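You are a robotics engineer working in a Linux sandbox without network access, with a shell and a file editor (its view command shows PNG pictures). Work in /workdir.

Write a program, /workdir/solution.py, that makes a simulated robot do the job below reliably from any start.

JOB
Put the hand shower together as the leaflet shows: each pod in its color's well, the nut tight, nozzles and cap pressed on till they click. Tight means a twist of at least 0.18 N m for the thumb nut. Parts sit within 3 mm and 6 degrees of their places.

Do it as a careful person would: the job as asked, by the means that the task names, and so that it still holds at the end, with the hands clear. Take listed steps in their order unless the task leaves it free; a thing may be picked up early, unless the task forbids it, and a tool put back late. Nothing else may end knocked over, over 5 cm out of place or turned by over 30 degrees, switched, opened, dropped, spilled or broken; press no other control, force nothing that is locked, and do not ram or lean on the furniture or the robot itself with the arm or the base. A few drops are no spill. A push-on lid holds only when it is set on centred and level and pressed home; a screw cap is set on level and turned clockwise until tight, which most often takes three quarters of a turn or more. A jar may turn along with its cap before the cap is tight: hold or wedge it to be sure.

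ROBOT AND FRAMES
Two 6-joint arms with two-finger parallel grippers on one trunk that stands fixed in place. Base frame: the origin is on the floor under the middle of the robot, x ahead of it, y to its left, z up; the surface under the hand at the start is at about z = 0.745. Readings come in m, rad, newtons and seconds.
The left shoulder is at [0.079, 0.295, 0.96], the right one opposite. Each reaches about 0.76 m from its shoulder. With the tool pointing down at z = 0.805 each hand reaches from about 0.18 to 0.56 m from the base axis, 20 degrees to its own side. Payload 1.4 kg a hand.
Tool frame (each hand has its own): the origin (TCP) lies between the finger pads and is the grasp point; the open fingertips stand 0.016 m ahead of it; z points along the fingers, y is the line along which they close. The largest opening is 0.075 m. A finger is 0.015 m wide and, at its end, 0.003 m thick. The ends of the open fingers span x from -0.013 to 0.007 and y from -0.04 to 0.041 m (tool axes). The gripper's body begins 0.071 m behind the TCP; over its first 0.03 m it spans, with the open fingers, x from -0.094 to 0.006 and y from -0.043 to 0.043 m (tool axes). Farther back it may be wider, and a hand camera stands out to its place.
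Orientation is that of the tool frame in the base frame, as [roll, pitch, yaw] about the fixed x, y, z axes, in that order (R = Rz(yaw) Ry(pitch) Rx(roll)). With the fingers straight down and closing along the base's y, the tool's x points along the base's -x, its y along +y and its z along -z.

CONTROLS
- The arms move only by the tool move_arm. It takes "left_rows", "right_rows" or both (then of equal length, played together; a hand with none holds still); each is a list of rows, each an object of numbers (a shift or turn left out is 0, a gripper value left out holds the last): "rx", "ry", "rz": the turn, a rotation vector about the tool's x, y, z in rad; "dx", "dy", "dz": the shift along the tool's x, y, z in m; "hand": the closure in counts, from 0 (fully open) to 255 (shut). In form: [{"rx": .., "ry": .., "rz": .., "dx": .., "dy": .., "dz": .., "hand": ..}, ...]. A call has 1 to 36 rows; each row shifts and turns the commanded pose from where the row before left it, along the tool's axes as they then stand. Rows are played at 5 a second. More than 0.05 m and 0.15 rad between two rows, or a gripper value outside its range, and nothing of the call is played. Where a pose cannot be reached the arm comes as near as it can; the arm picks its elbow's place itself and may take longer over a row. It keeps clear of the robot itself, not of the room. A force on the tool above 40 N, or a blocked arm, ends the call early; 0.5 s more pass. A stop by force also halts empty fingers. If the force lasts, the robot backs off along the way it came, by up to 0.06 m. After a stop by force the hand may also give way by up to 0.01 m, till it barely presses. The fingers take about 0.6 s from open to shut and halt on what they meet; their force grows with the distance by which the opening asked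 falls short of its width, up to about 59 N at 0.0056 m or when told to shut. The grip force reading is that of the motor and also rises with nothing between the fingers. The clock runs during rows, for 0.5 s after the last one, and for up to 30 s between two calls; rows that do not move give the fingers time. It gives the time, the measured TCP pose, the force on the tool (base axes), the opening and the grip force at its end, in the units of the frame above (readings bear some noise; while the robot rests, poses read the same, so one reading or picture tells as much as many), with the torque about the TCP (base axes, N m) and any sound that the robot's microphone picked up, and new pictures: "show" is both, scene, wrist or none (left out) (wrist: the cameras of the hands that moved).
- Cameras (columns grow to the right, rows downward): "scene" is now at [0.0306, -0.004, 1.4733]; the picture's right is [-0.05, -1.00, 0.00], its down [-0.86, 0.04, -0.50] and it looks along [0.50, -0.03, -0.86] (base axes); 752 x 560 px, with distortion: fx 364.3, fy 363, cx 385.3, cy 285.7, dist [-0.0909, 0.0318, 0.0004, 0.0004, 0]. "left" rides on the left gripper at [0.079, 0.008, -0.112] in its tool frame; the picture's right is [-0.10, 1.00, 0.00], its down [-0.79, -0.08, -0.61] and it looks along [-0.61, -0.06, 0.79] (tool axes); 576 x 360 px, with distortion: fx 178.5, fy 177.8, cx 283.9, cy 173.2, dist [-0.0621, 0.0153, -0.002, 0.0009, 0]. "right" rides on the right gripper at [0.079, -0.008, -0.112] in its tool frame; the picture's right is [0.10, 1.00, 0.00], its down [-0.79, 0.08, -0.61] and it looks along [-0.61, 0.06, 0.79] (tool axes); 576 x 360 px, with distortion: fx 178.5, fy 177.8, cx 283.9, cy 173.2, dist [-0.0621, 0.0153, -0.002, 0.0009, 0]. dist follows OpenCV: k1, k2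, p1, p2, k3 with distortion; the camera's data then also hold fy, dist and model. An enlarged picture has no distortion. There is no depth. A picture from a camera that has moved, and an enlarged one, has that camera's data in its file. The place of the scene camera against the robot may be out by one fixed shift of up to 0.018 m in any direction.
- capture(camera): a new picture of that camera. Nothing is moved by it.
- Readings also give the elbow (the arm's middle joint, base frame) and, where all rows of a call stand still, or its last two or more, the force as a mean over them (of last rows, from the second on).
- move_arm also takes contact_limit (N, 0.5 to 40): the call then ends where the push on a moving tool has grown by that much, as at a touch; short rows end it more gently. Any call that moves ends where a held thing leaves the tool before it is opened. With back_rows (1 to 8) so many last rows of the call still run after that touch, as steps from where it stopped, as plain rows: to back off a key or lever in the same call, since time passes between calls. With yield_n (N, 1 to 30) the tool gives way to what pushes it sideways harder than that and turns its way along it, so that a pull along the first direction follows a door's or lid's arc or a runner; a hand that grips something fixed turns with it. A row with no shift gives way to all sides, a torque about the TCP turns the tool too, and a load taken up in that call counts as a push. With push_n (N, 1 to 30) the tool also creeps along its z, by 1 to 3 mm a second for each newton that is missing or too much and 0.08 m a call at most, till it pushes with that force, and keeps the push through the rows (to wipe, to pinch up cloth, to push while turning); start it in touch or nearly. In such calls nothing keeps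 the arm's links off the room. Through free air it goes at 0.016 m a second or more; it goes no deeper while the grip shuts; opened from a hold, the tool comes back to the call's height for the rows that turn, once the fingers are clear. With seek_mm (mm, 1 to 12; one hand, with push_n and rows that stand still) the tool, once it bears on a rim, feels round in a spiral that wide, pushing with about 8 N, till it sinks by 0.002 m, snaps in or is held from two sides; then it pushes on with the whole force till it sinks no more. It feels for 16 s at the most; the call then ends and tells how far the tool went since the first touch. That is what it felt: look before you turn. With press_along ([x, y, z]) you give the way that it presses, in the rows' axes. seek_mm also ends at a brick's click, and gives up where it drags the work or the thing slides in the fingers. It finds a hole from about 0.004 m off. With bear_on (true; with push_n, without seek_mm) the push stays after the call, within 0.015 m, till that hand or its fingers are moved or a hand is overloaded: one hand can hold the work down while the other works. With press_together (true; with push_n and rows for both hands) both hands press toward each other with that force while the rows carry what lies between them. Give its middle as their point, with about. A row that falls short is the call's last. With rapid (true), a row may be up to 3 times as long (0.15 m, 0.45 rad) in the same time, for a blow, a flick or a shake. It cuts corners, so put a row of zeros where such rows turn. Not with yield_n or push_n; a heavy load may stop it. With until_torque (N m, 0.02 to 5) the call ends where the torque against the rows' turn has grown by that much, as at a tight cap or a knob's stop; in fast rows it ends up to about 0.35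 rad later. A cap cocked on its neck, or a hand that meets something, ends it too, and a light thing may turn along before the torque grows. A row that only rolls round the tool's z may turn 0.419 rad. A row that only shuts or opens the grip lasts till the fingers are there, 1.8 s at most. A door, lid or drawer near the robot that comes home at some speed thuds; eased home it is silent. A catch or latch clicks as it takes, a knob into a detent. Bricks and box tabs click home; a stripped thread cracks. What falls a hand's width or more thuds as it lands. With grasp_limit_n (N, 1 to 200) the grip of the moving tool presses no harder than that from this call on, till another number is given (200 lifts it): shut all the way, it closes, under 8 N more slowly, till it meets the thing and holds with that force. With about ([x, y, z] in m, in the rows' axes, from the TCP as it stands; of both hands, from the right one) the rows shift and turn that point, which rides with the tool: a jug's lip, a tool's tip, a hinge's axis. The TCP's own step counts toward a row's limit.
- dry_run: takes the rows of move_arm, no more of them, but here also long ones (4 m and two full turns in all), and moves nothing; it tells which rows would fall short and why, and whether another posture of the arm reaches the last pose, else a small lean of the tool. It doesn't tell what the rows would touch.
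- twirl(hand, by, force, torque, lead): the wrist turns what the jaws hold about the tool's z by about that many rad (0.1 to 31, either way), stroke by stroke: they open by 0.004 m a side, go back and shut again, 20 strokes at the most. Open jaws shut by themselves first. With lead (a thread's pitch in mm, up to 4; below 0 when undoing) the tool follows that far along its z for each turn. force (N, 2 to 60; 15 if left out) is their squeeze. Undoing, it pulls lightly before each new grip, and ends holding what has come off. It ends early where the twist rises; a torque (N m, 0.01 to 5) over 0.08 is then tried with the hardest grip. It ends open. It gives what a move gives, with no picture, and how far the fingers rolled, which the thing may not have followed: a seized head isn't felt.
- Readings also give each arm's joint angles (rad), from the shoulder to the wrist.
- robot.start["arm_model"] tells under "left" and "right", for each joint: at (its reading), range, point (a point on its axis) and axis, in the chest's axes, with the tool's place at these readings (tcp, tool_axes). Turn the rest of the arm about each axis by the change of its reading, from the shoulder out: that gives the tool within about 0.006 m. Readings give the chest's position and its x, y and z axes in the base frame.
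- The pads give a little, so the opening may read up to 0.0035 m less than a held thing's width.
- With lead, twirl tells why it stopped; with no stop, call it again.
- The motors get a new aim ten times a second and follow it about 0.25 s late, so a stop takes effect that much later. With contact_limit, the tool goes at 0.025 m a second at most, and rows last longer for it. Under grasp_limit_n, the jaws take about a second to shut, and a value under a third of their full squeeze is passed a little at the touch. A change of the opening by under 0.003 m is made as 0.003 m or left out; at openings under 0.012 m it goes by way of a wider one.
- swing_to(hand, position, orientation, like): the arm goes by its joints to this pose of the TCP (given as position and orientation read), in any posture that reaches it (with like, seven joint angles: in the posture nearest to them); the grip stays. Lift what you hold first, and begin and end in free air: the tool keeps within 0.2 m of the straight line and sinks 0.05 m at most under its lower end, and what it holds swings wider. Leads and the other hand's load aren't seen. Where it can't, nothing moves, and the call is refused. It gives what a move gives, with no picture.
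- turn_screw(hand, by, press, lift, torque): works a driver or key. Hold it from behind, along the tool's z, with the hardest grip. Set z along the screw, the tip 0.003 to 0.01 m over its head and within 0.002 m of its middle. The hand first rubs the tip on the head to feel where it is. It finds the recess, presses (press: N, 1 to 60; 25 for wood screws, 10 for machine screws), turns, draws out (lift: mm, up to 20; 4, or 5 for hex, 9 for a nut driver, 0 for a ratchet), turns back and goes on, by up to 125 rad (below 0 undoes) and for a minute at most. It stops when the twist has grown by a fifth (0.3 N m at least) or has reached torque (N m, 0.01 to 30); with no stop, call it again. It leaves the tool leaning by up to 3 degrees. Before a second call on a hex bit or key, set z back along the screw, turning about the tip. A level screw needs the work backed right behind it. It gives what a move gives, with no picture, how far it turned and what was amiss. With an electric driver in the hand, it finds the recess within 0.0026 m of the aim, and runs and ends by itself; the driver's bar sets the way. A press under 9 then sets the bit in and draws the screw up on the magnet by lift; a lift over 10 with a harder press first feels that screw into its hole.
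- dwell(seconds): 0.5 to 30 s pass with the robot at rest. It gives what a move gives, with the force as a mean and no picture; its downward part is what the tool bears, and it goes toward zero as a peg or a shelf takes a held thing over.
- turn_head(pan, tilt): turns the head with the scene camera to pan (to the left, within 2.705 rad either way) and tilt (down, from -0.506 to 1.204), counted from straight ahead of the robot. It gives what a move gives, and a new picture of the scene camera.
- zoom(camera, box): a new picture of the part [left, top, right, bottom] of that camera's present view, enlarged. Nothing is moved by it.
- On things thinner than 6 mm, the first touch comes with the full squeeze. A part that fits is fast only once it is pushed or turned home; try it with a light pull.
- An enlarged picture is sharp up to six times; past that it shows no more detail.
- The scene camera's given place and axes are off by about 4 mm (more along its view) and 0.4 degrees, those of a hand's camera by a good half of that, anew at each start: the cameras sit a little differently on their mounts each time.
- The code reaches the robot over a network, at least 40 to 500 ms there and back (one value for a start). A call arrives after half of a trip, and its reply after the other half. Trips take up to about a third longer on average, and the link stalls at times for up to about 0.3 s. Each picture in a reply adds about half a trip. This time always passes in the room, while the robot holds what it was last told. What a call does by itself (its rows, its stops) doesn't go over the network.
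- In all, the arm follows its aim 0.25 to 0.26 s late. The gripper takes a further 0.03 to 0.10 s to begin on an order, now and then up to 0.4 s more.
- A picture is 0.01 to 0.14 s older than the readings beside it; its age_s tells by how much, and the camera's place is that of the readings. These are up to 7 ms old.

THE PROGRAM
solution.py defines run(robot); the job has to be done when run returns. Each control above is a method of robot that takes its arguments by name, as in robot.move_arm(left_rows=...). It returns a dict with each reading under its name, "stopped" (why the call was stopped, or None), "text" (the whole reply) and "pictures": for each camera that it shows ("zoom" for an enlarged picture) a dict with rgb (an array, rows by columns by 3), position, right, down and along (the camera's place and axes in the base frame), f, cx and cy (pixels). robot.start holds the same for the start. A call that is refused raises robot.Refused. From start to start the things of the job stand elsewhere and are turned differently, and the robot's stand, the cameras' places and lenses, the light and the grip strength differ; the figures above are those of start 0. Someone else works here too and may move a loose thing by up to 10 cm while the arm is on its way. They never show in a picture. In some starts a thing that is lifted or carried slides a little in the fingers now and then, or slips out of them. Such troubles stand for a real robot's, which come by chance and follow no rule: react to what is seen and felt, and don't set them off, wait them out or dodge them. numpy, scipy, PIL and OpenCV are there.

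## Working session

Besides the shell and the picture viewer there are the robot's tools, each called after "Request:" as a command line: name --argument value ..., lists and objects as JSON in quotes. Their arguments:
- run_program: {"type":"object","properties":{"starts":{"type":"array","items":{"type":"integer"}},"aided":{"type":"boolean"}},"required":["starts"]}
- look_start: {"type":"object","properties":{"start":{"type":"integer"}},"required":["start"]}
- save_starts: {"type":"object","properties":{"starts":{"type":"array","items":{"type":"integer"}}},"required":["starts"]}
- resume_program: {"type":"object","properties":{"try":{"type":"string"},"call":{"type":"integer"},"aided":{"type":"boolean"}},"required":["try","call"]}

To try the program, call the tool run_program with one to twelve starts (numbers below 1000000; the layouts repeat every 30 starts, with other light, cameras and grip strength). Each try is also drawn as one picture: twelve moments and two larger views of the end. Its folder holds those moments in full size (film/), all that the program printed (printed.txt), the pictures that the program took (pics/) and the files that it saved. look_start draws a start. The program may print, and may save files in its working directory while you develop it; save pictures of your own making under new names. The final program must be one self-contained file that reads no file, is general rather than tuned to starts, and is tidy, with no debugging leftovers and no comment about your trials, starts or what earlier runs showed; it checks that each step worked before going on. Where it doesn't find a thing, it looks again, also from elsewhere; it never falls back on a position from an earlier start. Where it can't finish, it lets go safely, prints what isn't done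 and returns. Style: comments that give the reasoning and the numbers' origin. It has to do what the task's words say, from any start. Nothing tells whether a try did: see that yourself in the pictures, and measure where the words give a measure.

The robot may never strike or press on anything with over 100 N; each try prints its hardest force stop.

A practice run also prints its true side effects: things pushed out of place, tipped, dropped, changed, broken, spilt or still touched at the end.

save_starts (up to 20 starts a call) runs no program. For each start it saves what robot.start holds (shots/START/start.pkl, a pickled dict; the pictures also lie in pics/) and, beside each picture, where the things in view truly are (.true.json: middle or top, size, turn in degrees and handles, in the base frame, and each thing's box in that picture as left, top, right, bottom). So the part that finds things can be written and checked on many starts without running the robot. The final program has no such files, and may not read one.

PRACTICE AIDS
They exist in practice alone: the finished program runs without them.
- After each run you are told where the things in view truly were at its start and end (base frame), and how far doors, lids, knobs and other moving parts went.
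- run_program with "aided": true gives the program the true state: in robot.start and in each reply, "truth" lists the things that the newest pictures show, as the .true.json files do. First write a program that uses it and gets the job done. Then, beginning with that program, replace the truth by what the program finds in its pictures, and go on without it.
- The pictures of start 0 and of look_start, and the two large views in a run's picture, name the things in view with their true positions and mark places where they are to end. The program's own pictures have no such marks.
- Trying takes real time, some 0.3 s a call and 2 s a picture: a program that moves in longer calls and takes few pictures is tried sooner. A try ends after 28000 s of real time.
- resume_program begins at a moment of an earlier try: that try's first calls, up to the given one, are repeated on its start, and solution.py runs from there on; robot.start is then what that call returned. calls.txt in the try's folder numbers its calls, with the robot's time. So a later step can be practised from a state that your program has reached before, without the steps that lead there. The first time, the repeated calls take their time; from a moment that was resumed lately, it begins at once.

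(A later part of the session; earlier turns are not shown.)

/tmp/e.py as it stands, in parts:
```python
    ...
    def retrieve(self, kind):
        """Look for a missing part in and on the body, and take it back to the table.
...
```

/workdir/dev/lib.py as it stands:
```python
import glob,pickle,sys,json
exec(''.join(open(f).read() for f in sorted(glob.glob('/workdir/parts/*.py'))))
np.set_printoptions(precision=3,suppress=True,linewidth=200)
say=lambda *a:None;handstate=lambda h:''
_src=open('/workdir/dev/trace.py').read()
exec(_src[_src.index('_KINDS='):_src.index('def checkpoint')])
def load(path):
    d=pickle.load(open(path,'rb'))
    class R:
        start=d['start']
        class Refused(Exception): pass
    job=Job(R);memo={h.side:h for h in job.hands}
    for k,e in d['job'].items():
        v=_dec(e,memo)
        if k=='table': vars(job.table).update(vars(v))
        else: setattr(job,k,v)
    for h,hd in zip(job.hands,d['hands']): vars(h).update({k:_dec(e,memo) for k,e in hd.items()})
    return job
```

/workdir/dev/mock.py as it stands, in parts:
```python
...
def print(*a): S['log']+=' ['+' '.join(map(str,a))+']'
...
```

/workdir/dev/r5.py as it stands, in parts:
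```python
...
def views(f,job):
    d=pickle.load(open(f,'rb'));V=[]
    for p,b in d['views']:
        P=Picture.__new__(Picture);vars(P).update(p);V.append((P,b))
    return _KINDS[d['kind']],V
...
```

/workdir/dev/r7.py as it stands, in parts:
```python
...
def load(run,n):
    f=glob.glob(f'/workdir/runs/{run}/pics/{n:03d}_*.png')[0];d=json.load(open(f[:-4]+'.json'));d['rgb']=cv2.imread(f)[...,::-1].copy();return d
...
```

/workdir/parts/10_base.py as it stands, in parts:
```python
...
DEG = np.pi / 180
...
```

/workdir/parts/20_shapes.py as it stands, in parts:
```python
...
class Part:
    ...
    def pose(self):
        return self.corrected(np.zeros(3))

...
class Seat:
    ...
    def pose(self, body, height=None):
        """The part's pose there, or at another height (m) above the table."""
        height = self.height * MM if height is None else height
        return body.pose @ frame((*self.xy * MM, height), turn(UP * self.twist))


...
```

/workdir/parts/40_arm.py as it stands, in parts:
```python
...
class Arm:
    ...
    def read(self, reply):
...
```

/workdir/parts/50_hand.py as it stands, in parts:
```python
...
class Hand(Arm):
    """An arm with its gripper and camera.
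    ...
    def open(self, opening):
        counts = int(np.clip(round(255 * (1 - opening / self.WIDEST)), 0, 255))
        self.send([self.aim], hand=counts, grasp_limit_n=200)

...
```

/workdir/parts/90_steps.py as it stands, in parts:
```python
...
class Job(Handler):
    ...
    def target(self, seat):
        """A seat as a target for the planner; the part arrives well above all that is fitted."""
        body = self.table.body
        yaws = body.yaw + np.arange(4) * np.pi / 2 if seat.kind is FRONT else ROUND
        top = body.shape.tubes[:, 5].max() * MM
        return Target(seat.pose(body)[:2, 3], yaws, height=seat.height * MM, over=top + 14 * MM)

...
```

```bash
cd /workdir && cat > dev/r8.py <<'E'
exec(open('/workdir/dev/r5.py').read().split("for s,n in")[0])
# retrieve() end to end on a saved state, with the motions stubbed
for run,n in (('046_start28',246),('046_start28',105),('046_start5',None)):
    if n is None: n=min(int(f.split('_')[-1][:-4]) for f in glob.glob(f'/workdir/runs/{run}/seek_*.pkl'))
    job=load(f'/workdir/runs/{run}/ck_{n}.pkl');kind,V=views(f'/workdir/runs/{run}/seek_{n}.pkl',job)
    it=iter(V);job.travel=lambda *a:None;Hand.view=lambda s,b:next(it);job.rise_of=lambda h,s:(print('  rise_of',s.xy),0.0)[1]
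    job.take=lambda hand,part,way:print('   take',hand.side,part.pose[:3,3],part.tilt,np.array(way[:2])/DEG)
    job.put=lambda hand,target:(print('   put',target.xy,target.tilt),setattr(job.table.loose[0],'tilt',0))
    print(run,n,kind.name,job.retrieve(kind),flush=True)
E
(./py dev/r8.py > /tmp/a.txt 2>&1 & timeout 200 ./py dev/mock.py 13 2>&1 | tail -3; wait); cat /tmp/a.txt
```

```text
13 robot 923s cpu 28s body [370. -15.]  ora:r0 thu:r0 bod:r24 whi:l0 bla:l0 ora:r0 spa:l0 spr:l0 rot:l0 fac:r0 thu:r0 [The thumb nut is tight: 0.30 N m.] noz:r0 [The nozzle is seen to be home.] noz:l46 noz:r0 [The nozzle is seen to be home.] noz:r40 noz:r0 [The nozzle is seen to be home.] noz:r40 noz:r0 [The nozzle is seen to be home.] cap:r0 [The cap is seen to be home.] [The hand shower is assembled.]
Seen: the black pod has fallen on the body.
  rise_of [-24.249 -14.   ]
   take right [ 0.377 -0.075  0.751] 0.0 [115.161   0.   ]
   put [ 0.38 -0.17] 0
046_start28 246 black pod False
Seen: the white pod has fallen on the body.
  rise_of [ 0. 28.]
   take right [ 0.337 -0.037  0.751] 0.0 [-13.11   0.  ]
   put [ 0.365 -0.155] 0
046_start28 105 white pod False
Seen: the nozzle has fallen on the body.
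   take left [0.336 0.02  0.796] 19.10081099644044 [-8.539  0.   ]
   put [ 0.245 -0.035] 0
046_start5 162 nozzle False
```

```bash
cd /workdir && cp solution.py old/solution_c16.py && cp -r parts old/parts_c16 && md5sum solution.py old/solution_c15.py && wc -l solution.py && python3 -c "import ast;ast.parse(open('solution.py').read())" && grep -n "open(\|DEV\|truth" solution.py | head
```

```text
12a57d0e7546a10db98fa73a5dfcb5a7  solution.py
cfec0c59940c92d2046f214686bc700e  old/solution_c15.py
2309 solution.py
1192:    def open(self, opening):
1225:        self.open(self.WIDEST)
1301:        self.open(self.WIDEST)
1713:        hand.open(part.kind.width * MM + 2 * self.planner.GAPE)
1756:        hand.open(hand.width + 2 * self.planner.RELEASE + 2 * MM)
1821:        hand.open(0)
2238:        hand.open((THUMB.width + 18) * MM)
2284:            hand.open((THUMB.width + 18) * MM)
```

Request:
run_program --starts '[223,225,226,227,228,229,230,231,232,233,234,235]'

```text
start 223: the program ran to its end; ended at 1362 s after 694 calls; force stops 0; side effects: none; picture: runs/047_start223/film.png
truly, at the start (base frame, m): hand shower body middle [0.556, -0.128, 0.783], turned -84.0 degrees; white filter pod middle [0.346, 0.224, 0.758], turned 38.0 degrees; black filter pod middle [0.467, 0.115, 0.758], turned -30.0 degrees; orange filter pod middle [0.433, -0.004, 0.758], turned 13.0 degrees; spacer ring middle [0.588, 0.172, 0.754], turned -78.0 degrees; spreader plate middle [0.533, 0.335, 0.754], turned -71.0 degrees; rotor middle [0.349, 0.105, 0.752], turned -156.0 degrees; face plate middle [0.575, -0.368, 0.76], turned -19.0 degrees; spray nozzle middle [0.424, -0.295, 0.754], turned 124.0 degrees; spray nozzle middle [0.682, -0.262, 0.754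], turned 174.0 degrees; spray nozzle middle [0.669, -0.14, 0.754], turned -33.0 degrees; spray nozzle middle [0.668, 0.03, 0.754], turned 97.0 degrees; thumb nut middle [0.385, -0.078, 0.754], turned -57.0 degrees; center cap middle [0.426, -0.41, 0.752], turned 37.0 degrees
truly, at the end (base frame, m): hand shower body middle [0.368, -0.095, 0.783], turned -81.0 degrees; white filter pod middle [0.384, -0.016, 0.764], turned 38.0 degrees; black filter pod middle [0.339, 0.0, 0.764], turned -42.0 degrees; orange filter pod middle [0.347, -0.047, 0.764], turned -31.0 degrees; spacer ring middle [0.356, -0.02, 0.771], turned -51.0 degrees; spreader plate middle [0.356, -0.021, 0.786], turned -89.0 degrees; rotor middle [0.355, -0.021, 0.787], turned -171.0 degrees; face plate middle [0.356, -0.021, 0.796], turned 9.0 degrees; spray nozzle middle [0.351, 0.013, 0.802], turned -178.0 degrees; spray nozzle middle [0.391, -0.016, 0.801], turned -157.0 degrees; spray nozzle middle [0.362, -0.056, 0.801], turned 41.0 degrees; spray nozzle middle [0.322, -0.027, 0.801], turned -38.0 degrees; thumb nut middle [0.356, -0.021, 0.82], turned -60.0 degrees; center cap middle [0.356, -0.021, 0.831], turned 98.0 degrees; glass shade middle [0.42, -0.695, 0.775], turned -73.0 degrees
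Trouble: the black pod is not where it was.
Trouble: the spreader plate is not where it was.
The thumb nut is tight: 0.38 N m.
The nozzle has clicked.
Trouble: the nozzle is not where it was.
The nozzle has clicked.
The nozzle has clicked.
The nozzle has clicked.
The cap has clicked.
The hand shower is assembled.

start 225: the program ran to its end; ended at 1156 s after 561 calls; force stops 0; side effects: none; picture: runs/047_start225/film.png
truly, at the start (base frame, m): hand shower body middle [0.628, -0.197, 0.783], turned -86.0 degrees; white filter pod middle [0.45, 0.258, 0.758], turned 3.0 degrees; black filter pod middle [0.42, -0.263, 0.758], turned -46.0 degrees; orange filter pod middle [0.344, -0.14, 0.758], turned 121.0 degrees; spacer ring middle [0.548, 0.117, 0.754], turned -45.0 degrees; spreader plate middle [0.384, 0.088, 0.754], turned -25.0 degrees; rotor middle [0.35, -0.07, 0.752], turned 76.0 degrees; face plate middle [0.642, -0.413, 0.76], turned 91.0 degrees; spray nozzle middle [0.53, 0.002, 0.754], turned 161.0 degrees; spray nozzle middle [0.424, -0.122, 0.754], turned -81.0 degrees; spray nozzle middle [0.475, -0.557, 0.754], turned -83.0 degrees; spray nozzle middle [0.47, -0.273, 0.754], turned 110.0 degrees; thumb nut middle [0.5, -0.219, 0.754], turned -100.0 degrees; center cap middle [0.441, -0.169, 0.752], turned -152.0 degrees
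truly, at the end (base frame, m): hand shower body middle [0.41, -0.037, 0.783], turned -61.0 degrees; white filter pod middle [0.397, 0.042, 0.764], turned 32.0 degrees; black filter pod middle [0.349, 0.042, 0.764], turned -75.0 degrees; orange filter pod middle [0.373, 0.0, 0.764], turned -179.0 degrees; spacer ring middle [0.373, 0.028, 0.771], turned -3.0 degrees; spreader plate middle [0.373, 0.028, 0.786], turned -27.0 degrees; rotor middle [0.372, 0.027, 0.787], turned 164.0 degrees; face plate middle [0.373, 0.028, 0.796], turned 117.0 degrees; spray nozzle middle [0.357, 0.059, 0.801], turned 101.0 degrees; spray nozzle middle [0.404, 0.043, 0.801], turned -43.0 degrees; spray nozzle middle [0.389, -0.004, 0.801], turned -7.0 degrees; spray nozzle middle [0.342, 0.012, 0.802], turned 141.0 degrees; thumb nut middle [0.373, 0.028, 0.82], turned -173.0 degrees; center cap middle [0.373, 0.028, 0.831], turned -106.0 degrees
The thumb nut is tight: 0.29 N m.
Trouble: the nozzle is not where it was.
The nozzle has clicked.
The nozzle has clicked.
The nozzle has clicked.
The nozzle has clicked.
The cap has clicked.
The hand shower is assembled.

start 226: the program ran to its end; ended at 1118 s after 555 calls; force stops 0; side effects: none; picture: runs/047_start226/film.png
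truly, at the start (base frame, m): hand shower body middle [0.476, -0.092, 0.783], turned -95.0 degrees; white filter pod middle [0.313, 0.211, 0.758], turned -116.0 degrees; black filter pod middle [0.589, 0.036, 0.758], turned 141.0 degrees; orange filter pod middle [0.54, 0.187, 0.758], turned 31.0 degrees; spacer ring middle [0.419, 0.148, 0.754], turned -178.0 degrees; spreader plate middle [0.351, 0.303, 0.754], turned -74.0 degrees; rotor middle [0.487, 0.374, 0.752], turned 64.0 degrees; face plate middle [0.617, -0.374, 0.76], turned -131.0 degrees; spray nozzle middle [0.304, -0.093, 0.754], turned -121.0 degrees; spray nozzle middle [0.355, -0.008, 0.754], turned -4.0 degrees; spray nozzle middle [0.354, -0.39, 0.754], turned 127.0 degrees; spray nozzle middle [0.349, -0.262, 0.754], turned -15.0 degrees; thumb nut middle [0.431, -0.399, 0.754], turned 17.0 degrees; center cap middle [0.396, -0.286, 0.752], turned -29.0 degrees
truly, at the end (base frame, m): hand shower body middle [0.356, -0.079, 0.783], turned -87.0 degrees; white filter pod middle [0.38, -0.003, 0.764], turned -89.0 degrees; black filter pod middle [0.337, 0.018, 0.764], turned 111.0 degrees; orange filter pod middle [0.34, -0.03, 0.764], turned 31.0 degrees; spacer ring middle [0.353, -0.005, 0.771], turned -177.0 degrees; spreader plate middle [0.353, -0.005, 0.786], turned -119.0 degrees; rotor middle [0.353, -0.006, 0.787], turned 5.0 degrees; face plate middle [0.352, -0.005, 0.796], turned -88.0 degrees; spray nozzle middle [0.351, 0.03, 0.801], turned -58.0 degrees; spray nozzle middle [0.317, -0.006, 0.801], turned -19.0 degrees; spray nozzle middle [0.387, -0.004, 0.801], turned -173.0 degrees; spray nozzle middle [0.353, -0.04, 0.801], turned -15.0 degrees; thumb nut middle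 [0.352, -0.005, 0.82], turned 59.0 degrees; center cap middle [0.352, -0.005, 0.831], turned 16.0 degrees; glass shade middle [0.37, -0.695, 0.775], turned -73.0 degrees
Trouble: stopped in row 6 (right hand): the held thing left the tool; the commanded pose is now the measured one.
The thumb nut is tight: 0.35 N m.
The nozzle has clicked.
The nozzle has clicked.
The nozzle has clicked.
The nozzle has clicked.
The cap has clicked.
The hand shower is assembled.

start 227: the program ran to its end; ended at 1149 s after 556 calls; force stops 0; side effects: none; picture: runs/047_start227/film.png
truly, at the start (base frame, m): hand shower body middle [0.492, -0.144, 0.783], turned 70.0 degrees; white filter pod middle [0.584, 0.034, 0.758], turned -49.0 degrees; black filter pod middle [0.327, -0.118, 0.758], turned 82.0 degrees; orange filter pod middle [0.434, 0.383, 0.758], turned -106.0 degrees; spacer ring middle [0.589, 0.196, 0.754], turned 96.0 degrees; spreader plate middle [0.532, 0.352, 0.754], turned 89.0 degrees; rotor middle [0.314, -0.05, 0.752], turned 177.0 degrees; face plate middle [0.393, -0.455, 0.76], turned 160.0 degrees; spray nozzle middle [0.289, -0.252, 0.754], turned 23.0 degrees; spray nozzle middle [0.473, 0.161, 0.754], turned -149.0 degrees; spray nozzle middle [0.565, -0.39, 0.754], turned 65.0 degrees; spray nozzle middle [0.331, 0.213, 0.754], turned 95.0 degrees; thumb nut middle [0.496, -0.404, 0.754], turned 84.0 degrees; center cap middle [0.357, -0.173, 0.752], turned -135.0 degrees
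truly, at the end (base frame, m): hand shower body middle [0.351, 0.111, 0.783], turned 65.0 degrees; black filter pod middle [0.322, 0.015, 0.764], turned 139.0 degrees; orange filter pod middle [0.342, 0.059, 0.764], turned -101.0 degrees; spacer ring middle [0.319, 0.044, 0.771], turned 140.0 degrees; spreader plate middle [0.32, 0.043, 0.786], turned 76.0 degrees; rotor middle [0.32, 0.044, 0.787], turned 177.0 degrees; face plate middle [0.319, 0.043, 0.796], turned -112.0 degrees; spray nozzle middle [0.352, 0.03, 0.802], turned 37.0 degrees; spray nozzle middle [0.306, 0.011, 0.802], turned 165.0 degrees; spray nozzle middle [0.333, 0.076, 0.802], turned 95.0 degrees; spray nozzle middle [0.287, 0.057, 0.802], turned 96.0 degrees; thumb nut middle [0.319, 0.043, 0.82], turned 141.0 degrees; center cap middle [0.319, 0.043, 0.831], turned -105.0 degrees; glass shade middle [0.37, -0.695, 0.775], turned -73.0 degrees
The thumb nut is tight: 0.33 N m.
The nozzle has clicked.
The nozzle has clicked.
The nozzle has clicked.
The nozzle has clicked.
The cap has clicked.
The hand shower is assembled.

start 228: the program ran to its end; ended at 1531 s after 659 calls; force stops 0; side effects: none; picture: runs/047_start228/film.png
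truly, at the start (base frame, m): hand shower body middle [0.513, -0.092, 0.783], turned -56.0 degrees; white filter pod middle [0.318, 0.249, 0.758], turned -145.0 degrees; black filter pod middle [0.442, 0.107, 0.758], turned -139.0 degrees; orange filter pod middle [0.4, 0.296, 0.758], turned 50.0 degrees; spacer ring middle [0.571, 0.242, 0.754], turned 98.0 degrees; spreader plate middle [0.575, 0.396, 0.754], turned -179.0 degrees; rotor middle [0.323, -0.028, 0.752], turned 0.0 degrees; face plate middle [0.493, -0.342, 0.76], turned 31.0 degrees; spray nozzle middle [0.338, 0.136, 0.754], turned 180.0 degrees; spray nozzle middle [0.338, -0.288, 0.754], turned -174.0 degrees; spray nozzle middle [0.313, -0.225, 0.754], turned -25.0 degrees; spray nozzle middle [0.388, -0.277, 0.754], turned 95.0 degrees; thumb nut middle [0.288, -0.298, 0.754], turned -126.0 degrees; center cap middle [0.309, -0.101, 0.752], turned -151.0 degrees
truly, at the end (base frame, m): hand shower body middle [0.393, -0.062, 0.783], turned -60.0 degrees; white filter pod middle [0.38, 0.016, 0.764], turned -119.0 degrees; black filter pod middle [0.331, 0.016, 0.764], turned -143.0 degrees; orange filter pod middle [0.356, -0.025, 0.764], turned -44.0 degrees; spacer ring middle [0.355, 0.003, 0.771], turned 106.0 degrees; spreader plate middle [0.356, 0.003, 0.786], turned -137.0 degrees; rotor middle [0.357, 0.003, 0.787], turned 60.0 degrees; face plate middle [0.356, 0.003, 0.796], turned -58.0 degrees; spray nozzle middle [0.374, -0.027, 0.802], turned 104.0 degrees; spray nozzle middle [0.326, -0.015, 0.802], turned -143.0 degrees; spray nozzle middle [0.386, 0.021, 0.802], turned 80.0 degrees; spray nozzle middle [0.338, 0.033, 0.802], turned 36.0 degrees; thumb nut middle [0.356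, 0.003, 0.82], turned -7.0 degrees; center cap middle [0.356, 0.003, 0.831], turned -92.0 degrees; glass shade middle [0.37, -0.695, 0.775], turned -73.0 degrees
Trouble: the right arm cannot reach that far.
Trouble: the rotor has shifted in the fingers.
Trouble: the rotor has shifted in the fingers.
Trouble: the rotor has shifted in the fingers.
The thumb nut is tight: 0.29 N m.
The nozzle has clicked.
The nozzle has clicked.
The nozzle has clicked.
The nozzle has clicked.
The cap has clicked.
The hand shower is assembled.

start 229: the program ran to its end; ended at 1381 s after 648 calls; force stops 0; side effects: none; picture: runs/047_start229/film.png
truly, at the start (base frame, m): hand shower body middle [0.536, -0.056, 0.783], turned -87.0 degrees; white filter pod middle [0.371, -0.113, 0.758], turned 153.0 degrees; black filter pod middle [0.382, 0.117, 0.758], turned -2.0 degrees; orange filter pod middle [0.305, 0.27, 0.758], turned -38.0 degrees; spacer ring middle [0.589, 0.173, 0.754], turned -70.0 degrees; spreader plate middle [0.576, 0.389, 0.754], turned -96.0 degrees; rotor middle [0.444, 0.297, 0.752], turned 24.0 degrees; face plate middle [0.657, -0.338, 0.76], turned -161.0 degrees; spray nozzle middle [0.381, -0.199, 0.754], turned 32.0 degrees; spray nozzle middle [0.66, -0.146, 0.754], turned -120.0 degrees; spray nozzle middle [0.387, 0.046, 0.754], turned 37.0 degrees; spray nozzle middle [0.354, -0.015, 0.754], turned -123.0 degrees; thumb nut middle [0.489, -0.23, 0.754], turned 93.0 degrees; center cap middle [0.288, -0.086, 0.752], turned -158.0 degrees
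truly, at the end (base frame, m): hand shower body middle [0.307, -0.08, 0.783], turned -90.0 degrees; white filter pod middle [0.335, -0.006, 0.764], turned 139.0 degrees; black filter pod middle [0.293, 0.018, 0.764], turned -33.0 degrees; orange filter pod middle [0.293, -0.03, 0.764], turned -128.0 degrees; spacer ring middle [0.307, -0.006, 0.771], turned -173.0 degrees; spreader plate middle [0.307, -0.005, 0.786], turned -51.0 degrees; rotor middle [0.308, -0.005, 0.787], turned -20.0 degrees; face plate middle [0.307, -0.006, 0.796], turned -89.0 degrees; spray nozzle middle [0.308, -0.041, 0.802], turned 107.0 degrees; spray nozzle middle [0.342, -0.005, 0.802], turned -105.0 degrees; spray nozzle middle [0.306, 0.029, 0.802], turned -8.0 degrees; spray nozzle middle [0.272, -0.006, 0.802], turned 91.0 degrees; thumb nut middle [0.307, -0.006, 0.82], turned 120.0 degrees; center cap middle [0.307, -0.006, 0.831], turned -158.0 degrees; glass shade middle [0.37, -0.645, 0.775], turned -73.0 degrees
Trouble: the left arm fell short.
The thumb nut is tight: 0.38 N m.
The nozzle has clicked.
Trouble: the left arm fell short.
The nozzle has clicked.
The nozzle has clicked.
The nozzle has clicked.
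The cap has clicked.
The hand shower is assembled.

start 230: the program ran to its end; ended at 1199 s after 590 calls; force stops 0; side effects: none; picture: runs/047_start230/film.png
truly, at the start (base frame, m): hand shower body middle [0.551, 0.004, 0.783], turned -88.0 degrees; white filter pod middle [0.438, -0.074, 0.758], turned 80.0 degrees; black filter pod middle [0.432, 0.387, 0.758], turned 129.0 degrees; orange filter pod middle [0.401, 0.091, 0.758], turned -61.0 degrees; spacer ring middle [0.624, 0.267, 0.754], turned -16.0 degrees; spreader plate middle [0.537, 0.421, 0.754], turned -131.0 degrees; rotor middle [0.398, 0.232, 0.752], turned -180.0 degrees; face plate middle [0.637, -0.296, 0.76], turned -90.0 degrees; spray nozzle middle [0.425, 0.04, 0.754], turned -115.0 degrees; spray nozzle middle [0.399, -0.012, 0.754], turned 74.0 degrees; spray nozzle middle [0.546, -0.222, 0.754], turned -170.0 degrees; spray nozzle middle [0.446, -0.012, 0.754], turned -20.0 degrees; thumb nut middle [0.706, -0.078, 0.754], turned -30.0 degrees; center cap middle [0.48, -0.159, 0.752], turned 75.0 degrees
truly, at the end (base frame, m): hand shower body middle [0.402, -0.129, 0.783], turned -90.0 degrees; white filter pod middle [0.43, -0.054, 0.764], turned 49.0 degrees; black filter pod middle [0.388, -0.03, 0.764], turned 54.0 degrees; orange filter pod middle [0.388, -0.079, 0.764], turned 29.0 degrees; spacer ring middle [0.402, -0.054, 0.771], turned -19.0 degrees; spreader plate middle [0.402, -0.054, 0.786], turned -176.0 degrees; rotor middle [0.401, -0.054, 0.787], turned -104.0 degrees; face plate middle [0.402, -0.054, 0.796], turned -91.0 degrees; spray nozzle middle [0.403, -0.019, 0.802], turned -42.0 degrees; spray nozzle middle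 [0.402, -0.089, 0.802], turned 118.0 degrees; spray nozzle middle [0.437, -0.055, 0.802], turned -140.0 degrees; spray nozzle middle [0.367, -0.054, 0.802], turned 131.0 degrees; thumb nut middle [0.402, -0.054, 0.82], turned -32.0 degrees; center cap middle [0.402, -0.054, 0.831], turned 90.0 degrees; glass shade middle [0.47, -0.595, 0.775], turned -73.0 degrees
The thumb nut is tight: 0.31 N m.
The nozzle has clicked.
The nozzle has clicked.
The nozzle has clicked.
The nozzle has clicked.
The cap has clicked.
The hand shower is assembled.

start 231: the program ran to its end; ended at 971 s after 498 calls; force stops 0; side effects: none; picture: runs/047_start231/film.png
truly, at the start (base frame, m): hand shower body middle [0.479, 0.037, 0.783], turned -87.0 degrees; white filter pod middle [0.481, 0.245, 0.758], turned -149.0 degrees; black filter pod middle [0.353, -0.191, 0.758], turned 12.0 degrees; orange filter pod middle [0.265, -0.037, 0.758], turned 113.0 degrees; spacer ring middle [0.561, 0.363, 0.754], turned 29.0 degrees; spreader plate middle [0.33, 0.16, 0.754], turned 166.0 degrees; rotor middle [0.41, 0.259, 0.752], turned -146.0 degrees; face plate middle [0.485, -0.307, 0.76], turned -175.0 degrees; spray nozzle middle [0.301, -0.16, 0.754], turned 6.0 degrees; spray nozzle middle [0.303, 0.277, 0.754], turned -80.0 degrees; spray nozzle middle [0.54, -0.152, 0.754], turned 11.0 degrees; spray nozzle middle [0.492, -0.153, 0.754], turned -59.0 degrees; thumb nut middle [0.579, -0.042, 0.754], turned -127.0 degrees; center cap middle [0.576, -0.097, 0.752], turned 83.0 degrees; glass shade middle [0.32, -0.645, 0.775], turned -73.0 degrees; glass shade middle [0.495, -0.585, 0.775], turned -90.0 degrees
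truly, at the end (base frame, m): hand shower body middle [0.367, -0.047, 0.783], turned -72.0 degrees; white filter pod middle [0.37, 0.032, 0.764], turned -133.0 degrees; black filter pod middle [0.323, 0.042, 0.764], turned 113.0 degrees; orange filter pod middle [0.338, -0.003, 0.764], turned 129.0 degrees; spacer ring middle [0.344, 0.023, 0.771], turned -88.0 degrees; spreader plate middle [0.343, 0.024, 0.786], turned 152.0 degrees; rotor middle [0.342, 0.023, 0.787], turned -173.0 degrees; face plate middle [0.344, 0.024, 0.796], turned -163.0 degrees; spray nozzle middle [0.377, 0.034, 0.802], turned -57.0 degrees; spray nozzle middle [0.31, 0.014, 0.801], turned -138.0 degrees; spray nozzle middle [0.354, -0.01, 0.802], turned 174.0 degrees; spray nozzle middle [0.333, 0.057, 0.802], turned -14.0 degrees; thumb nut middle [0.344, 0.024, 0.82], turned -110.0 degrees; center cap middle [0.344, 0.024, 0.831], turned 129.0 degrees; glass shade middle [0.32, -0.645, 0.775], turned -73.0 degrees; glass shade middle [0.495, -0.585, 0.775], turned -90.0 degrees
The thumb nut is tight: 0.35 N m.
The nozzle has clicked.
The nozzle has clicked.
The nozzle has clicked.
The nozzle has clicked.
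The cap has clicked.
The hand shower is assembled.

start 232: the program ran to its end; ended at 1127 s after 557 calls; force stops 0; side effects: none; picture: runs/047_start232/film.png
truly, at the start (base frame, m): hand shower body middle [0.619, -0.142, 0.783], turned -93.0 degrees; white filter pod middle [0.354, -0.019, 0.758], turned 142.0 degrees; black filter pod middle [0.403, -0.405, 0.758], turned -160.0 degrees; orange filter pod middle [0.463, 0.147, 0.758], turned -59.0 degrees; spacer ring middle [0.632, 0.122, 0.754], turned 53.0 degrees; spreader plate middle [0.589, 0.298, 0.754], turned -158.0 degrees; rotor middle [0.398, 0.253, 0.752], turned -170.0 degrees; face plate middle [0.631, -0.366, 0.76], turned -90.0 degrees; spray nozzle middle [0.4, -0.296, 0.754], turned -147.0 degrees; spray nozzle middle [0.474, -0.463, 0.754], turned 109.0 degrees; spray nozzle middle [0.662, -0.459, 0.754], turned 166.0 degrees; spray nozzle middle [0.451, -0.214, 0.754], turned -11.0 degrees; thumb nut middle [0.53, -0.314, 0.754], turned 149.0 degrees; center cap middle [0.412, -0.127, 0.752], turned 9.0 degrees; glass shade middle [0.42, -0.745, 0.775], turned -73.0 degrees
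truly, at the end (base frame, m): hand shower body middle [0.338, -0.019, 0.783], turned -99.0 degrees; white filter pod middle [0.377, 0.051, 0.764], turned 114.0 degrees; black filter pod middle [0.339, 0.081, 0.764], turned -11.0 degrees; spacer ring middle [0.349, 0.054, 0.771], turned 53.0 degrees; rotor middle [0.349, 0.054, 0.787], turned 160.0 degrees; face plate middle [0.349, 0.055, 0.796], turned -12.0 degrees; spray nozzle middle [0.315, 0.062, 0.802], turned -163.0 degrees; spray nozzle middle [0.342, 0.021, 0.802], turned 79.0 degrees; spray nozzle middle [0.383, 0.048, 0.801], turned -88.0 degrees; spray nozzle middle [0.356, 0.089, 0.802], turned 138.0 degrees; thumb nut middle [0.349, 0.055, 0.82], turned -28.0 degrees; center cap middle [0.349, 0.055, 0.831], turned -52.0 degrees; glass shade middle [0.42, -0.745, 0.775], turned -73.0 degrees
Trouble: the white pod is not where it was.
The thumb nut is tight: 0.30 N m.
The nozzle has clicked.
The nozzle has clicked.
The nozzle has clicked.
The nozzle has clicked.
The cap has clicked.
The hand shower is assembled.

start 233: the program ran to its end; ended at 1130 s after 551 calls; force stops 0; side effects: none; picture: runs/047_start233/film.png
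truly, at the start (base frame, m): hand shower body middle [0.48, -0.043, 0.783], turned -93.0 degrees; white filter pod middle [0.294, 0.288, 0.758], turned 68.0 degrees; black filter pod middle [0.35, -0.131, 0.758], turned -158.0 degrees; orange filter pod middle [0.6, 0.077, 0.758], turned 43.0 degrees; spacer ring middle [0.465, 0.201, 0.754], turned 17.0 degrees; spreader plate middle [0.661, 0.343, 0.754], turned -38.0 degrees; rotor middle [0.457, 0.339, 0.752], turned -75.0 degrees; face plate middle [0.578, -0.29, 0.76], turned -135.0 degrees; spray nozzle middle [0.371, -0.052, 0.754], turned -63.0 degrees; spray nozzle middle [0.345, 0.166, 0.754], turned 77.0 degrees; spray nozzle middle [0.344, -0.21, 0.754], turned 42.0 degrees; spray nozzle middle [0.337, -0.299, 0.754], turned 110.0 degrees; thumb nut middle [0.408, -0.319, 0.754], turned -88.0 degrees; center cap middle [0.573, -0.041, 0.752], turned 87.0 degrees
truly, at the end (base frame, m): hand shower body middle [0.3, -0.017, 0.783], turned -103.0 degrees; white filter pod middle [0.344, 0.049, 0.764], turned 37.0 degrees; black filter pod middle [0.309, 0.082, 0.764], turned -69.0 degrees; orange filter pod middle [0.298, 0.035, 0.764], turned -62.0 degrees; spacer ring middle [0.317, 0.056, 0.771], turned -12.0 degrees; rotor middle [0.316, 0.055, 0.787], turned -120.0 degrees; face plate middle [0.317, 0.056, 0.796], turned -104.0 degrees; spray nozzle middle [0.284, 0.064, 0.801], turned 26.0 degrees; spray nozzle middle [0.326, 0.09, 0.801], turned 77.0 degrees; spray nozzle middle [0.309, 0.022, 0.802], turned 103.0 degrees; spray nozzle middle [0.352, 0.047, 0.802], turned 80.0 degrees; thumb nut middle [0.318, 0.055, 0.82], turned -59.0 degrees; center cap middle [0.318, 0.055, 0.831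], turned 88.0 degrees; glass shade middle [0.37, -0.645, 0.775], turned -73.0 degrees
The thumb nut is tight: 0.30 N m.
The nozzle has clicked.
The nozzle has clicked.
The nozzle has clicked.
The nozzle has clicked.
The cap has clicked.
The hand shower is assembled.

start 234: the program ran to its end; ended at 1315 s after 574 calls; force stops 0; side effects: shw nozzle1 is still touched; picture: runs/047_start234/film.png
truly, at the start (base frame, m): hand shower body middle [0.5, -0.14, 0.783], turned 94.0 degrees; white filter pod middle [0.423, 0.245, 0.758], turned -139.0 degrees; black filter pod middle [0.269, 0.299, 0.758], turned -137.0 degrees; orange filter pod middle [0.47, 0.335, 0.758], turned -52.0 degrees; spacer ring middle [0.479, 0.07, 0.754], turned -85.0 degrees; spreader plate middle [0.313, 0.167, 0.754], turned -28.0 degrees; rotor middle [0.296, -0.201, 0.752], turned -108.0 degrees; face plate middle [0.389, -0.365, 0.76], turned -123.0 degrees; spray nozzle middle [0.322, 0.029, 0.754], turned -171.0 degrees; spray nozzle middle [0.301, -0.136, 0.754], turned 24.0 degrees; spray nozzle middle [0.39, -0.089, 0.754], turned -2.0 degrees; spray nozzle middle [0.625, -0.364, 0.754], turned -16.0 degrees; thumb nut middle [0.263, -0.323, 0.754], turned -65.0 degrees; center cap middle [0.285, -0.071, 0.752], turned 47.0 degrees
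truly, at the end (base frame, m): hand shower body middle [0.253, 0.08, 0.783], turned 109.0 degrees; white filter pod middle [0.25, 0.001, 0.764], turned -111.0 degrees; black filter pod middle [0.298, -0.008, 0.764], turned 177.0 degrees; orange filter pod middle [0.283, 0.038, 0.764], turned -158.0 degrees; spacer ring middle [0.277, 0.011, 0.771], turned -127.0 degrees; spreader plate middle [0.277, 0.01, 0.786], turned -44.0 degrees; rotor middle [0.276, 0.009, 0.787], turned -81.0 degrees; face plate middle [0.277, 0.01, 0.796], turned -71.0 degrees; spray nozzle middle [0.462, -0.057, 0.756], turned -113.0 degrees; spray nozzle middle [0.134, -0.495, 0.948], turned -45.0 degrees; spray nozzle middle [0.265, 0.043, 0.802], turned 30.0 degrees; spray nozzle middle [0.625, -0.364, 0.754], turned -16.0 degrees; thumb nut middle [0.277, 0.01, 0.82], turned 5.0 degrees; center cap middle [0.285, -0.071, 0.752], turned 47.0 degrees; glass shade middle [0.32, -0.745, 0.775], turned -73.0 degrees
Trouble: the thumb nut has shifted in the fingers.
The thumb nut is tight: 0.30 N m.
The nozzle has clicked.
The nozzle has clicked.
Trouble: the nozzle is not where it was.
Seen: the nozzle has fallen on the body.
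Trouble: the nozzle has shifted in the fingers.
Trouble: something is under the nozzle.
Trouble: something is under the nozzle.
Trouble: something is under the nozzle.
Trouble: something is under the nozzle.
Trouble: something is under the nozzle.
Trouble: something is under the nozzle.
Trouble: something is under the nozzle.
Trouble: something is under the nozzle.
Trouble: something is under the nozzle.
Trouble: something is under the nozzle.
Trouble: something is under the nozzle.
Trouble: something is under the nozzle.
Trouble: something is under the nozzle.
Trouble: something is under the nozzle.
Not done: nozzle, nozzle, cap

start 235: the program ran to its end; ended at 1135 s after 588 calls; force stops 0; side effects: none; picture: runs/047_start235/film.png
truly, at the start (base frame, m): hand shower body middle [0.546, 0.057, 0.783], turned -76.0 degrees; white filter pod middle [0.378, 0.326, 0.758], turned 95.0 degrees; black filter pod middle [0.546, -0.123, 0.758], turned 70.0 degrees; orange filter pod middle [0.387, 0.015, 0.758], turned -170.0 degrees; spacer ring middle [0.629, 0.311, 0.754], turned 57.0 degrees; spreader plate middle [0.653, 0.465, 0.754], turned -91.0 degrees; rotor middle [0.445, 0.284, 0.752], turned -177.0 degrees; face plate middle [0.752, -0.257, 0.76], turned -116.0 degrees; spray nozzle middle [0.385, 0.243, 0.754], turned 83.0 degrees; spray nozzle middle [0.461, -0.231, 0.754], turned 171.0 degrees; spray nozzle middle [0.404, 0.159, 0.754], turned -171.0 degrees; spray nozzle middle [0.368, -0.271, 0.754], turned -34.0 degrees; thumb nut middle [0.508, -0.24, 0.754], turned -92.0 degrees; center cap middle [0.412, -0.092, 0.752], turned 7.0 degrees; glass shade middle [0.42, -0.595, 0.775], turned -73.0 degrees; glass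 shade middle [0.595, -0.535, 0.775], turned -90.0 degrees
truly, at the end (base frame, m): hand shower body middle [0.351, -0.042, 0.783], turned -93.0 degrees; white filter pod middle [0.383, 0.03, 0.764], turned 66.0 degrees; black filter pod middle [0.342, 0.057, 0.764], turned -129.0 degrees; orange filter pod middle [0.34, 0.009, 0.764], turned -155.0 degrees; spacer ring middle [0.355, 0.032, 0.771], turned -75.0 degrees; spreader plate middle [0.355, 0.032, 0.786], turned -151.0 degrees; face plate middle [0.355, 0.032, 0.796], turned -93.0 degrees; spray nozzle middle [0.32, 0.034, 0.802], turned 84.0 degrees; spray nozzle middle [0.353, -0.003, 0.802], turned -115.0 degrees; spray nozzle middle [0.357, 0.067, 0.802], turned 114.0 degrees; spray nozzle middle [0.39, 0.03, 0.802], turned -49.0 degrees; thumb nut middle [0.355, 0.032, 0.82], turned -62.0 degrees; center cap middle [0.355, 0.032, 0.831], turned 22.0 degrees; glass shade middle [0.42, -0.595, 0.775], turned -73.0 degrees
The thumb nut is tight: 0.29 N m.
The nozzle has clicked.
The nozzle has clicked.
The nozzle has clicked.
The nozzle has clicked.
The cap has clicked.
The hand shower is assembled.
```

```bash
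cd /workdir && cat runs/047_start234/printed.txt | tail -30 && wc -l runs/047_start234/calls.txt && ls runs/047_start234/pics | tail -50
```

```text
Trouble: the thumb nut has shifted in the fingers.
The thumb nut is tight: 0.30 N m.
The nozzle has clicked.
The nozzle has clicked.
Trouble: the nozzle is not where it was.
Seen: the nozzle has fallen on the body.
Trouble: the nozzle has shifted in the fingers.
Trouble: something is under the nozzle.
Trouble: something is under the nozzle.
Trouble: something is under the nozzle.
Trouble: something is under the nozzle.
Trouble: something is under the nozzle.
Trouble: something is under the nozzle.
Trouble: something is under the nozzle.
Trouble: something is under the nozzle.
Trouble: something is under the nozzle.
Trouble: something is under the nozzle.
Trouble: something is under the nozzle.
Trouble: something is under the nozzle.
Trouble: something is under the nozzle.
Trouble: something is under the nozzle.
Not done: nozzle, nozzle, cap
574 runs/047_start234/calls.txt
529_zoom.json
529_zoom.png
530_zoom.json
530_zoom.png
531_zoom.json
531_zoom.png
532_zoom.json
532_zoom.png
533_zoom.json
533_zoom.png
538_zoom.json
538_zoom.png
541_zoom.json
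541_zoom.png
547_zoom.json
547_zoom.png
549_zoom.json
549_zoom.png
552_zoom.json
552_zoom.png
554_zoom.json
554_zoom.png
559_zoom.json
559_zoom.png
564_zoom.json
564_zoom.png
569_zoom.json
569_zoom.png
575_zoom.json
575_zoom.png
580_zoom.json
580_zoom.png
585_zoom.json
585_zoom.png
590_zoom.json
590_zoom.png
595_zoom.json
595_zoom.png
600_zoom.json
600_zoom.png
605_zoom.json
605_zoom.png
611_zoom.json
611_zoom.png
616_zoom.json
616_zoom.png
621_zoom.json
621_zoom.png
626_zoom.json
626_zoom.png
```

View /workdir/runs/047_start234/film.png

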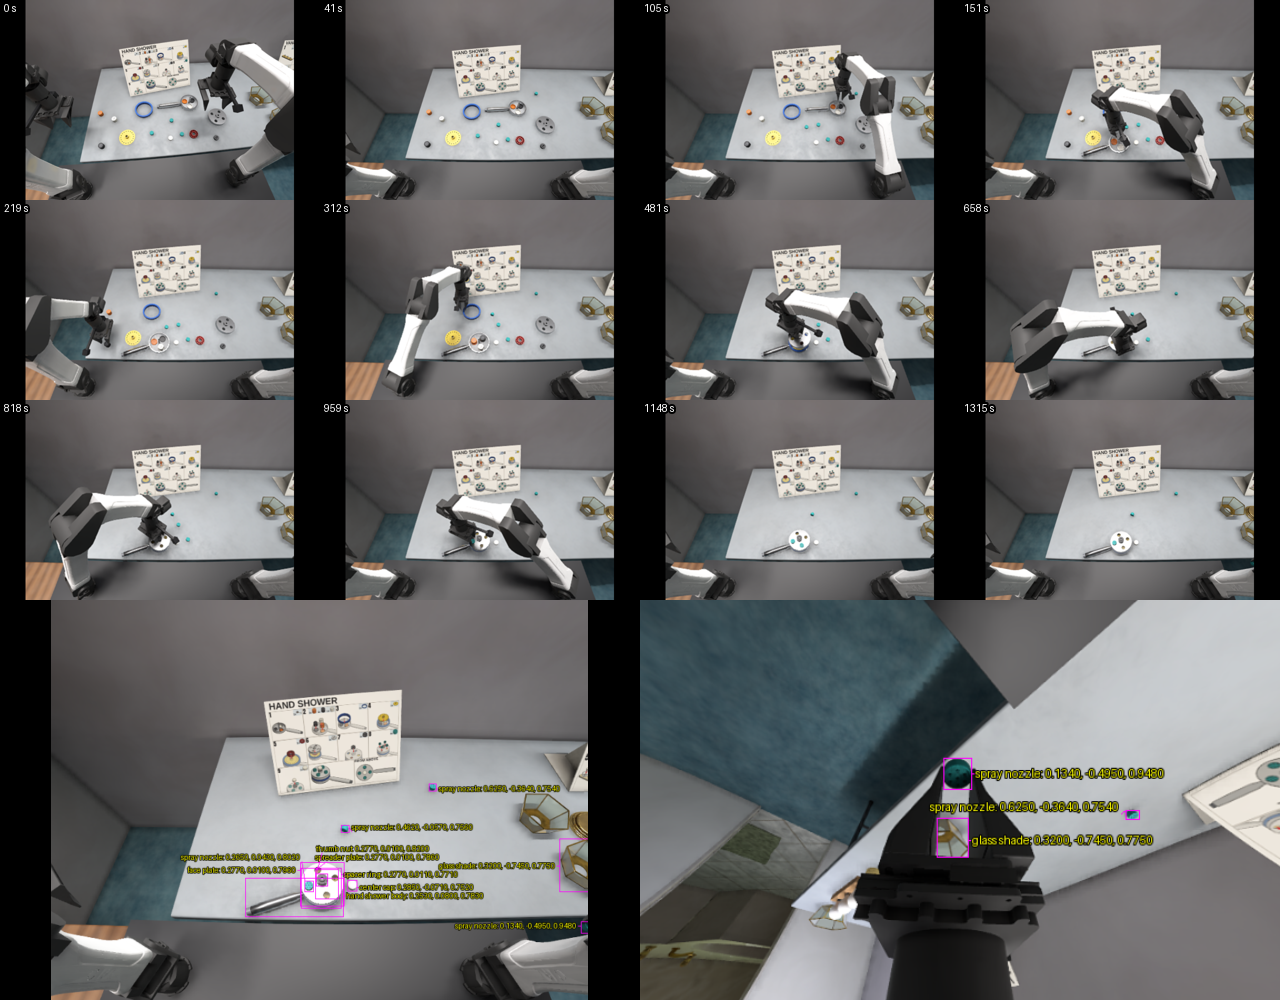

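View /workdir/runs/047_start235/film.png

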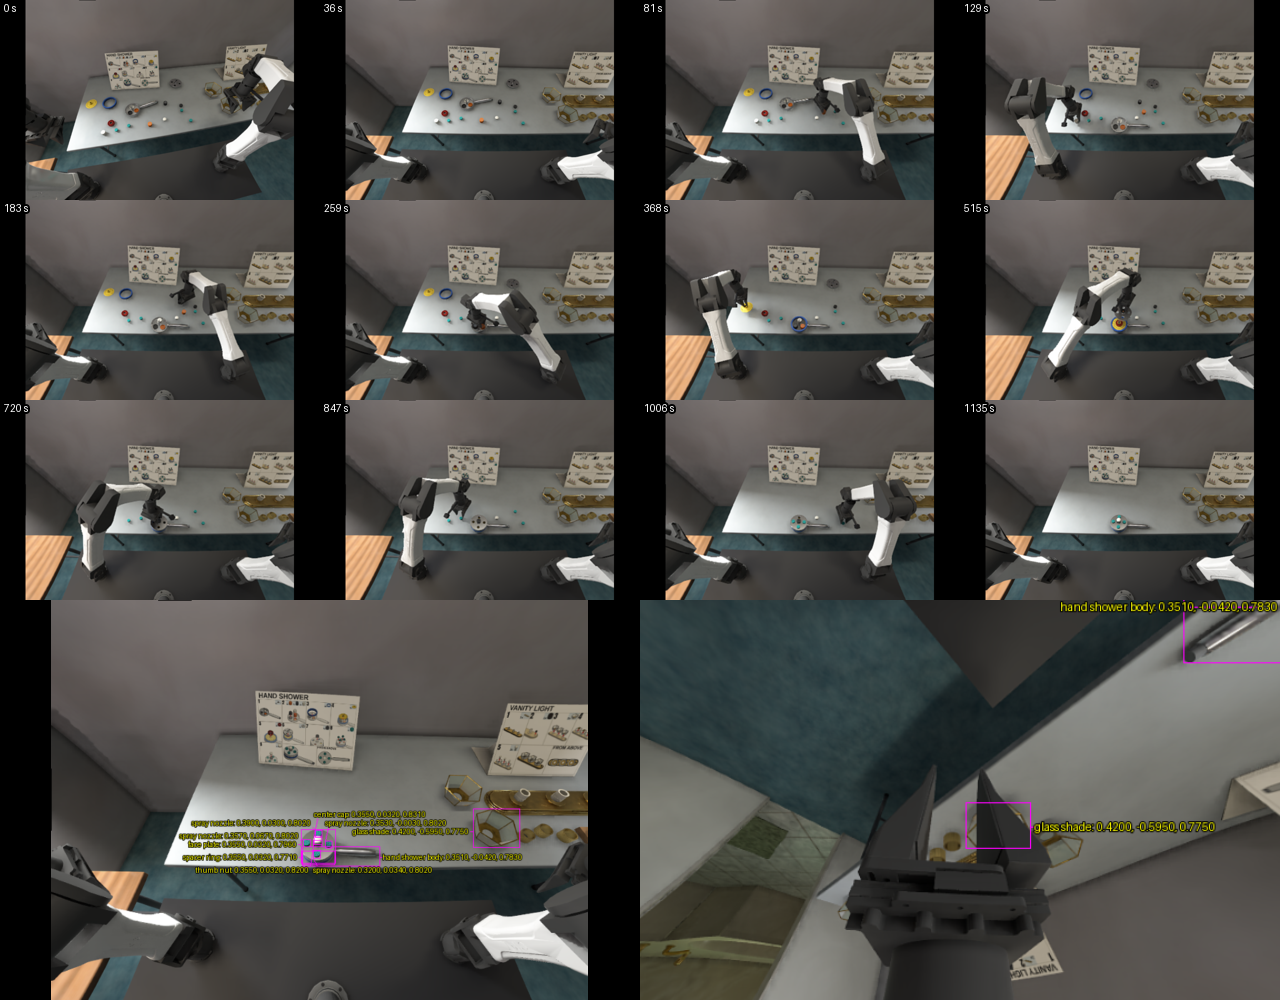

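```bash
cd /workdir && sed -n 440,505p runs/047_start234/calls.txt | cut -c1-220; grep -n "something is under\|has fallen on\|def seek\|def retrieve\|def seat_of\|def put_down\|def set_down\|def recover\|def give_up\|def run" solution.py
```

```text
440 990.0 s zoom
441 994.8 s move_arm
442 995.1 s zoom
443 1000.1 s move_arm
444 1000.4 s zoom
445 1004.1 s move_arm
446 1004.5 s zoom
447 1011.4 s move_arm
448 1011.7 s zoom
449 1018.5 s move_arm
450 1018.9 s zoom
451 1020.6 s zoom
452 1023.7 s move_arm
453 1024.1 s zoom
454 1027.6 s move_arm
455 1027.9 s zoom
456 1032.8 s move_arm
457 1033.1 s zoom
458 1037.9 s move_arm
459 1038.3 s zoom
460 1041.8 s move_arm
461 1042.1 s zoom
462 1045.5 s move_arm
463 1047.3 s move_arm
464 1048.4 s move_arm
465 1049.6 s move_arm
466 1051.7 s move_arm
467 1052.0 s zoom
468 1060.4 s move_arm
469 1061.5 s move_arm
470 1061.8 s zoom
471 1068.1 s move_arm
472 1069.2 s move_arm
473 1071.9 s move_arm
474 1078.4 s move_arm
475 1079.8 s turn_head
476 1080.3 s zoom
477 1080.8 s zoom
478 1081.4 s zoom
479 1081.9 s zoom
480 1082.5 s zoom
481 1083.0 s zoom
482 1090.2 s swing_to
483 1098.2 s move_arm
484 1099.5 s move_arm
485 1100.7 s move_arm
486 1101.1 s zoom
487 1110.5 s move_arm
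488 1111.6 s move_arm
489 1112.0 s zoom
490 1148.2 s move_arm
491 1149.2 s swing_to
492 1156.1 s move_arm
493 1157.3 s move_arm
494 1157.7 s zoom
495 1161.1 s move_arm
496 1161.4 s zoom
497 1163.6 s move_arm
498 1166.5 s move_arm
499 1166.8 s zoom
500 1170.8 s move_arm
501 1171.2 s zoom
502 1173.3 s move_arm
503 1175.5 s move_arm
504 1178.8 s move_arm
505 1180.7 s move_arm
657:def seek(kind, body, views):
1650:            # A part that has fallen on the body can hide it. Then it is taken to be where it was set,
1740:        # What has fallen on the body may have to come off the post.
1769:            raise Trouble(f'something is under the {part.kind.name}')
2142:    def seat_of(self, hand, kind, pose):
2153:    def retrieve(self, kind):
2168:        print(f'Seen: the {kind.name} has fallen on the body.')
2297:def run(robot):
```

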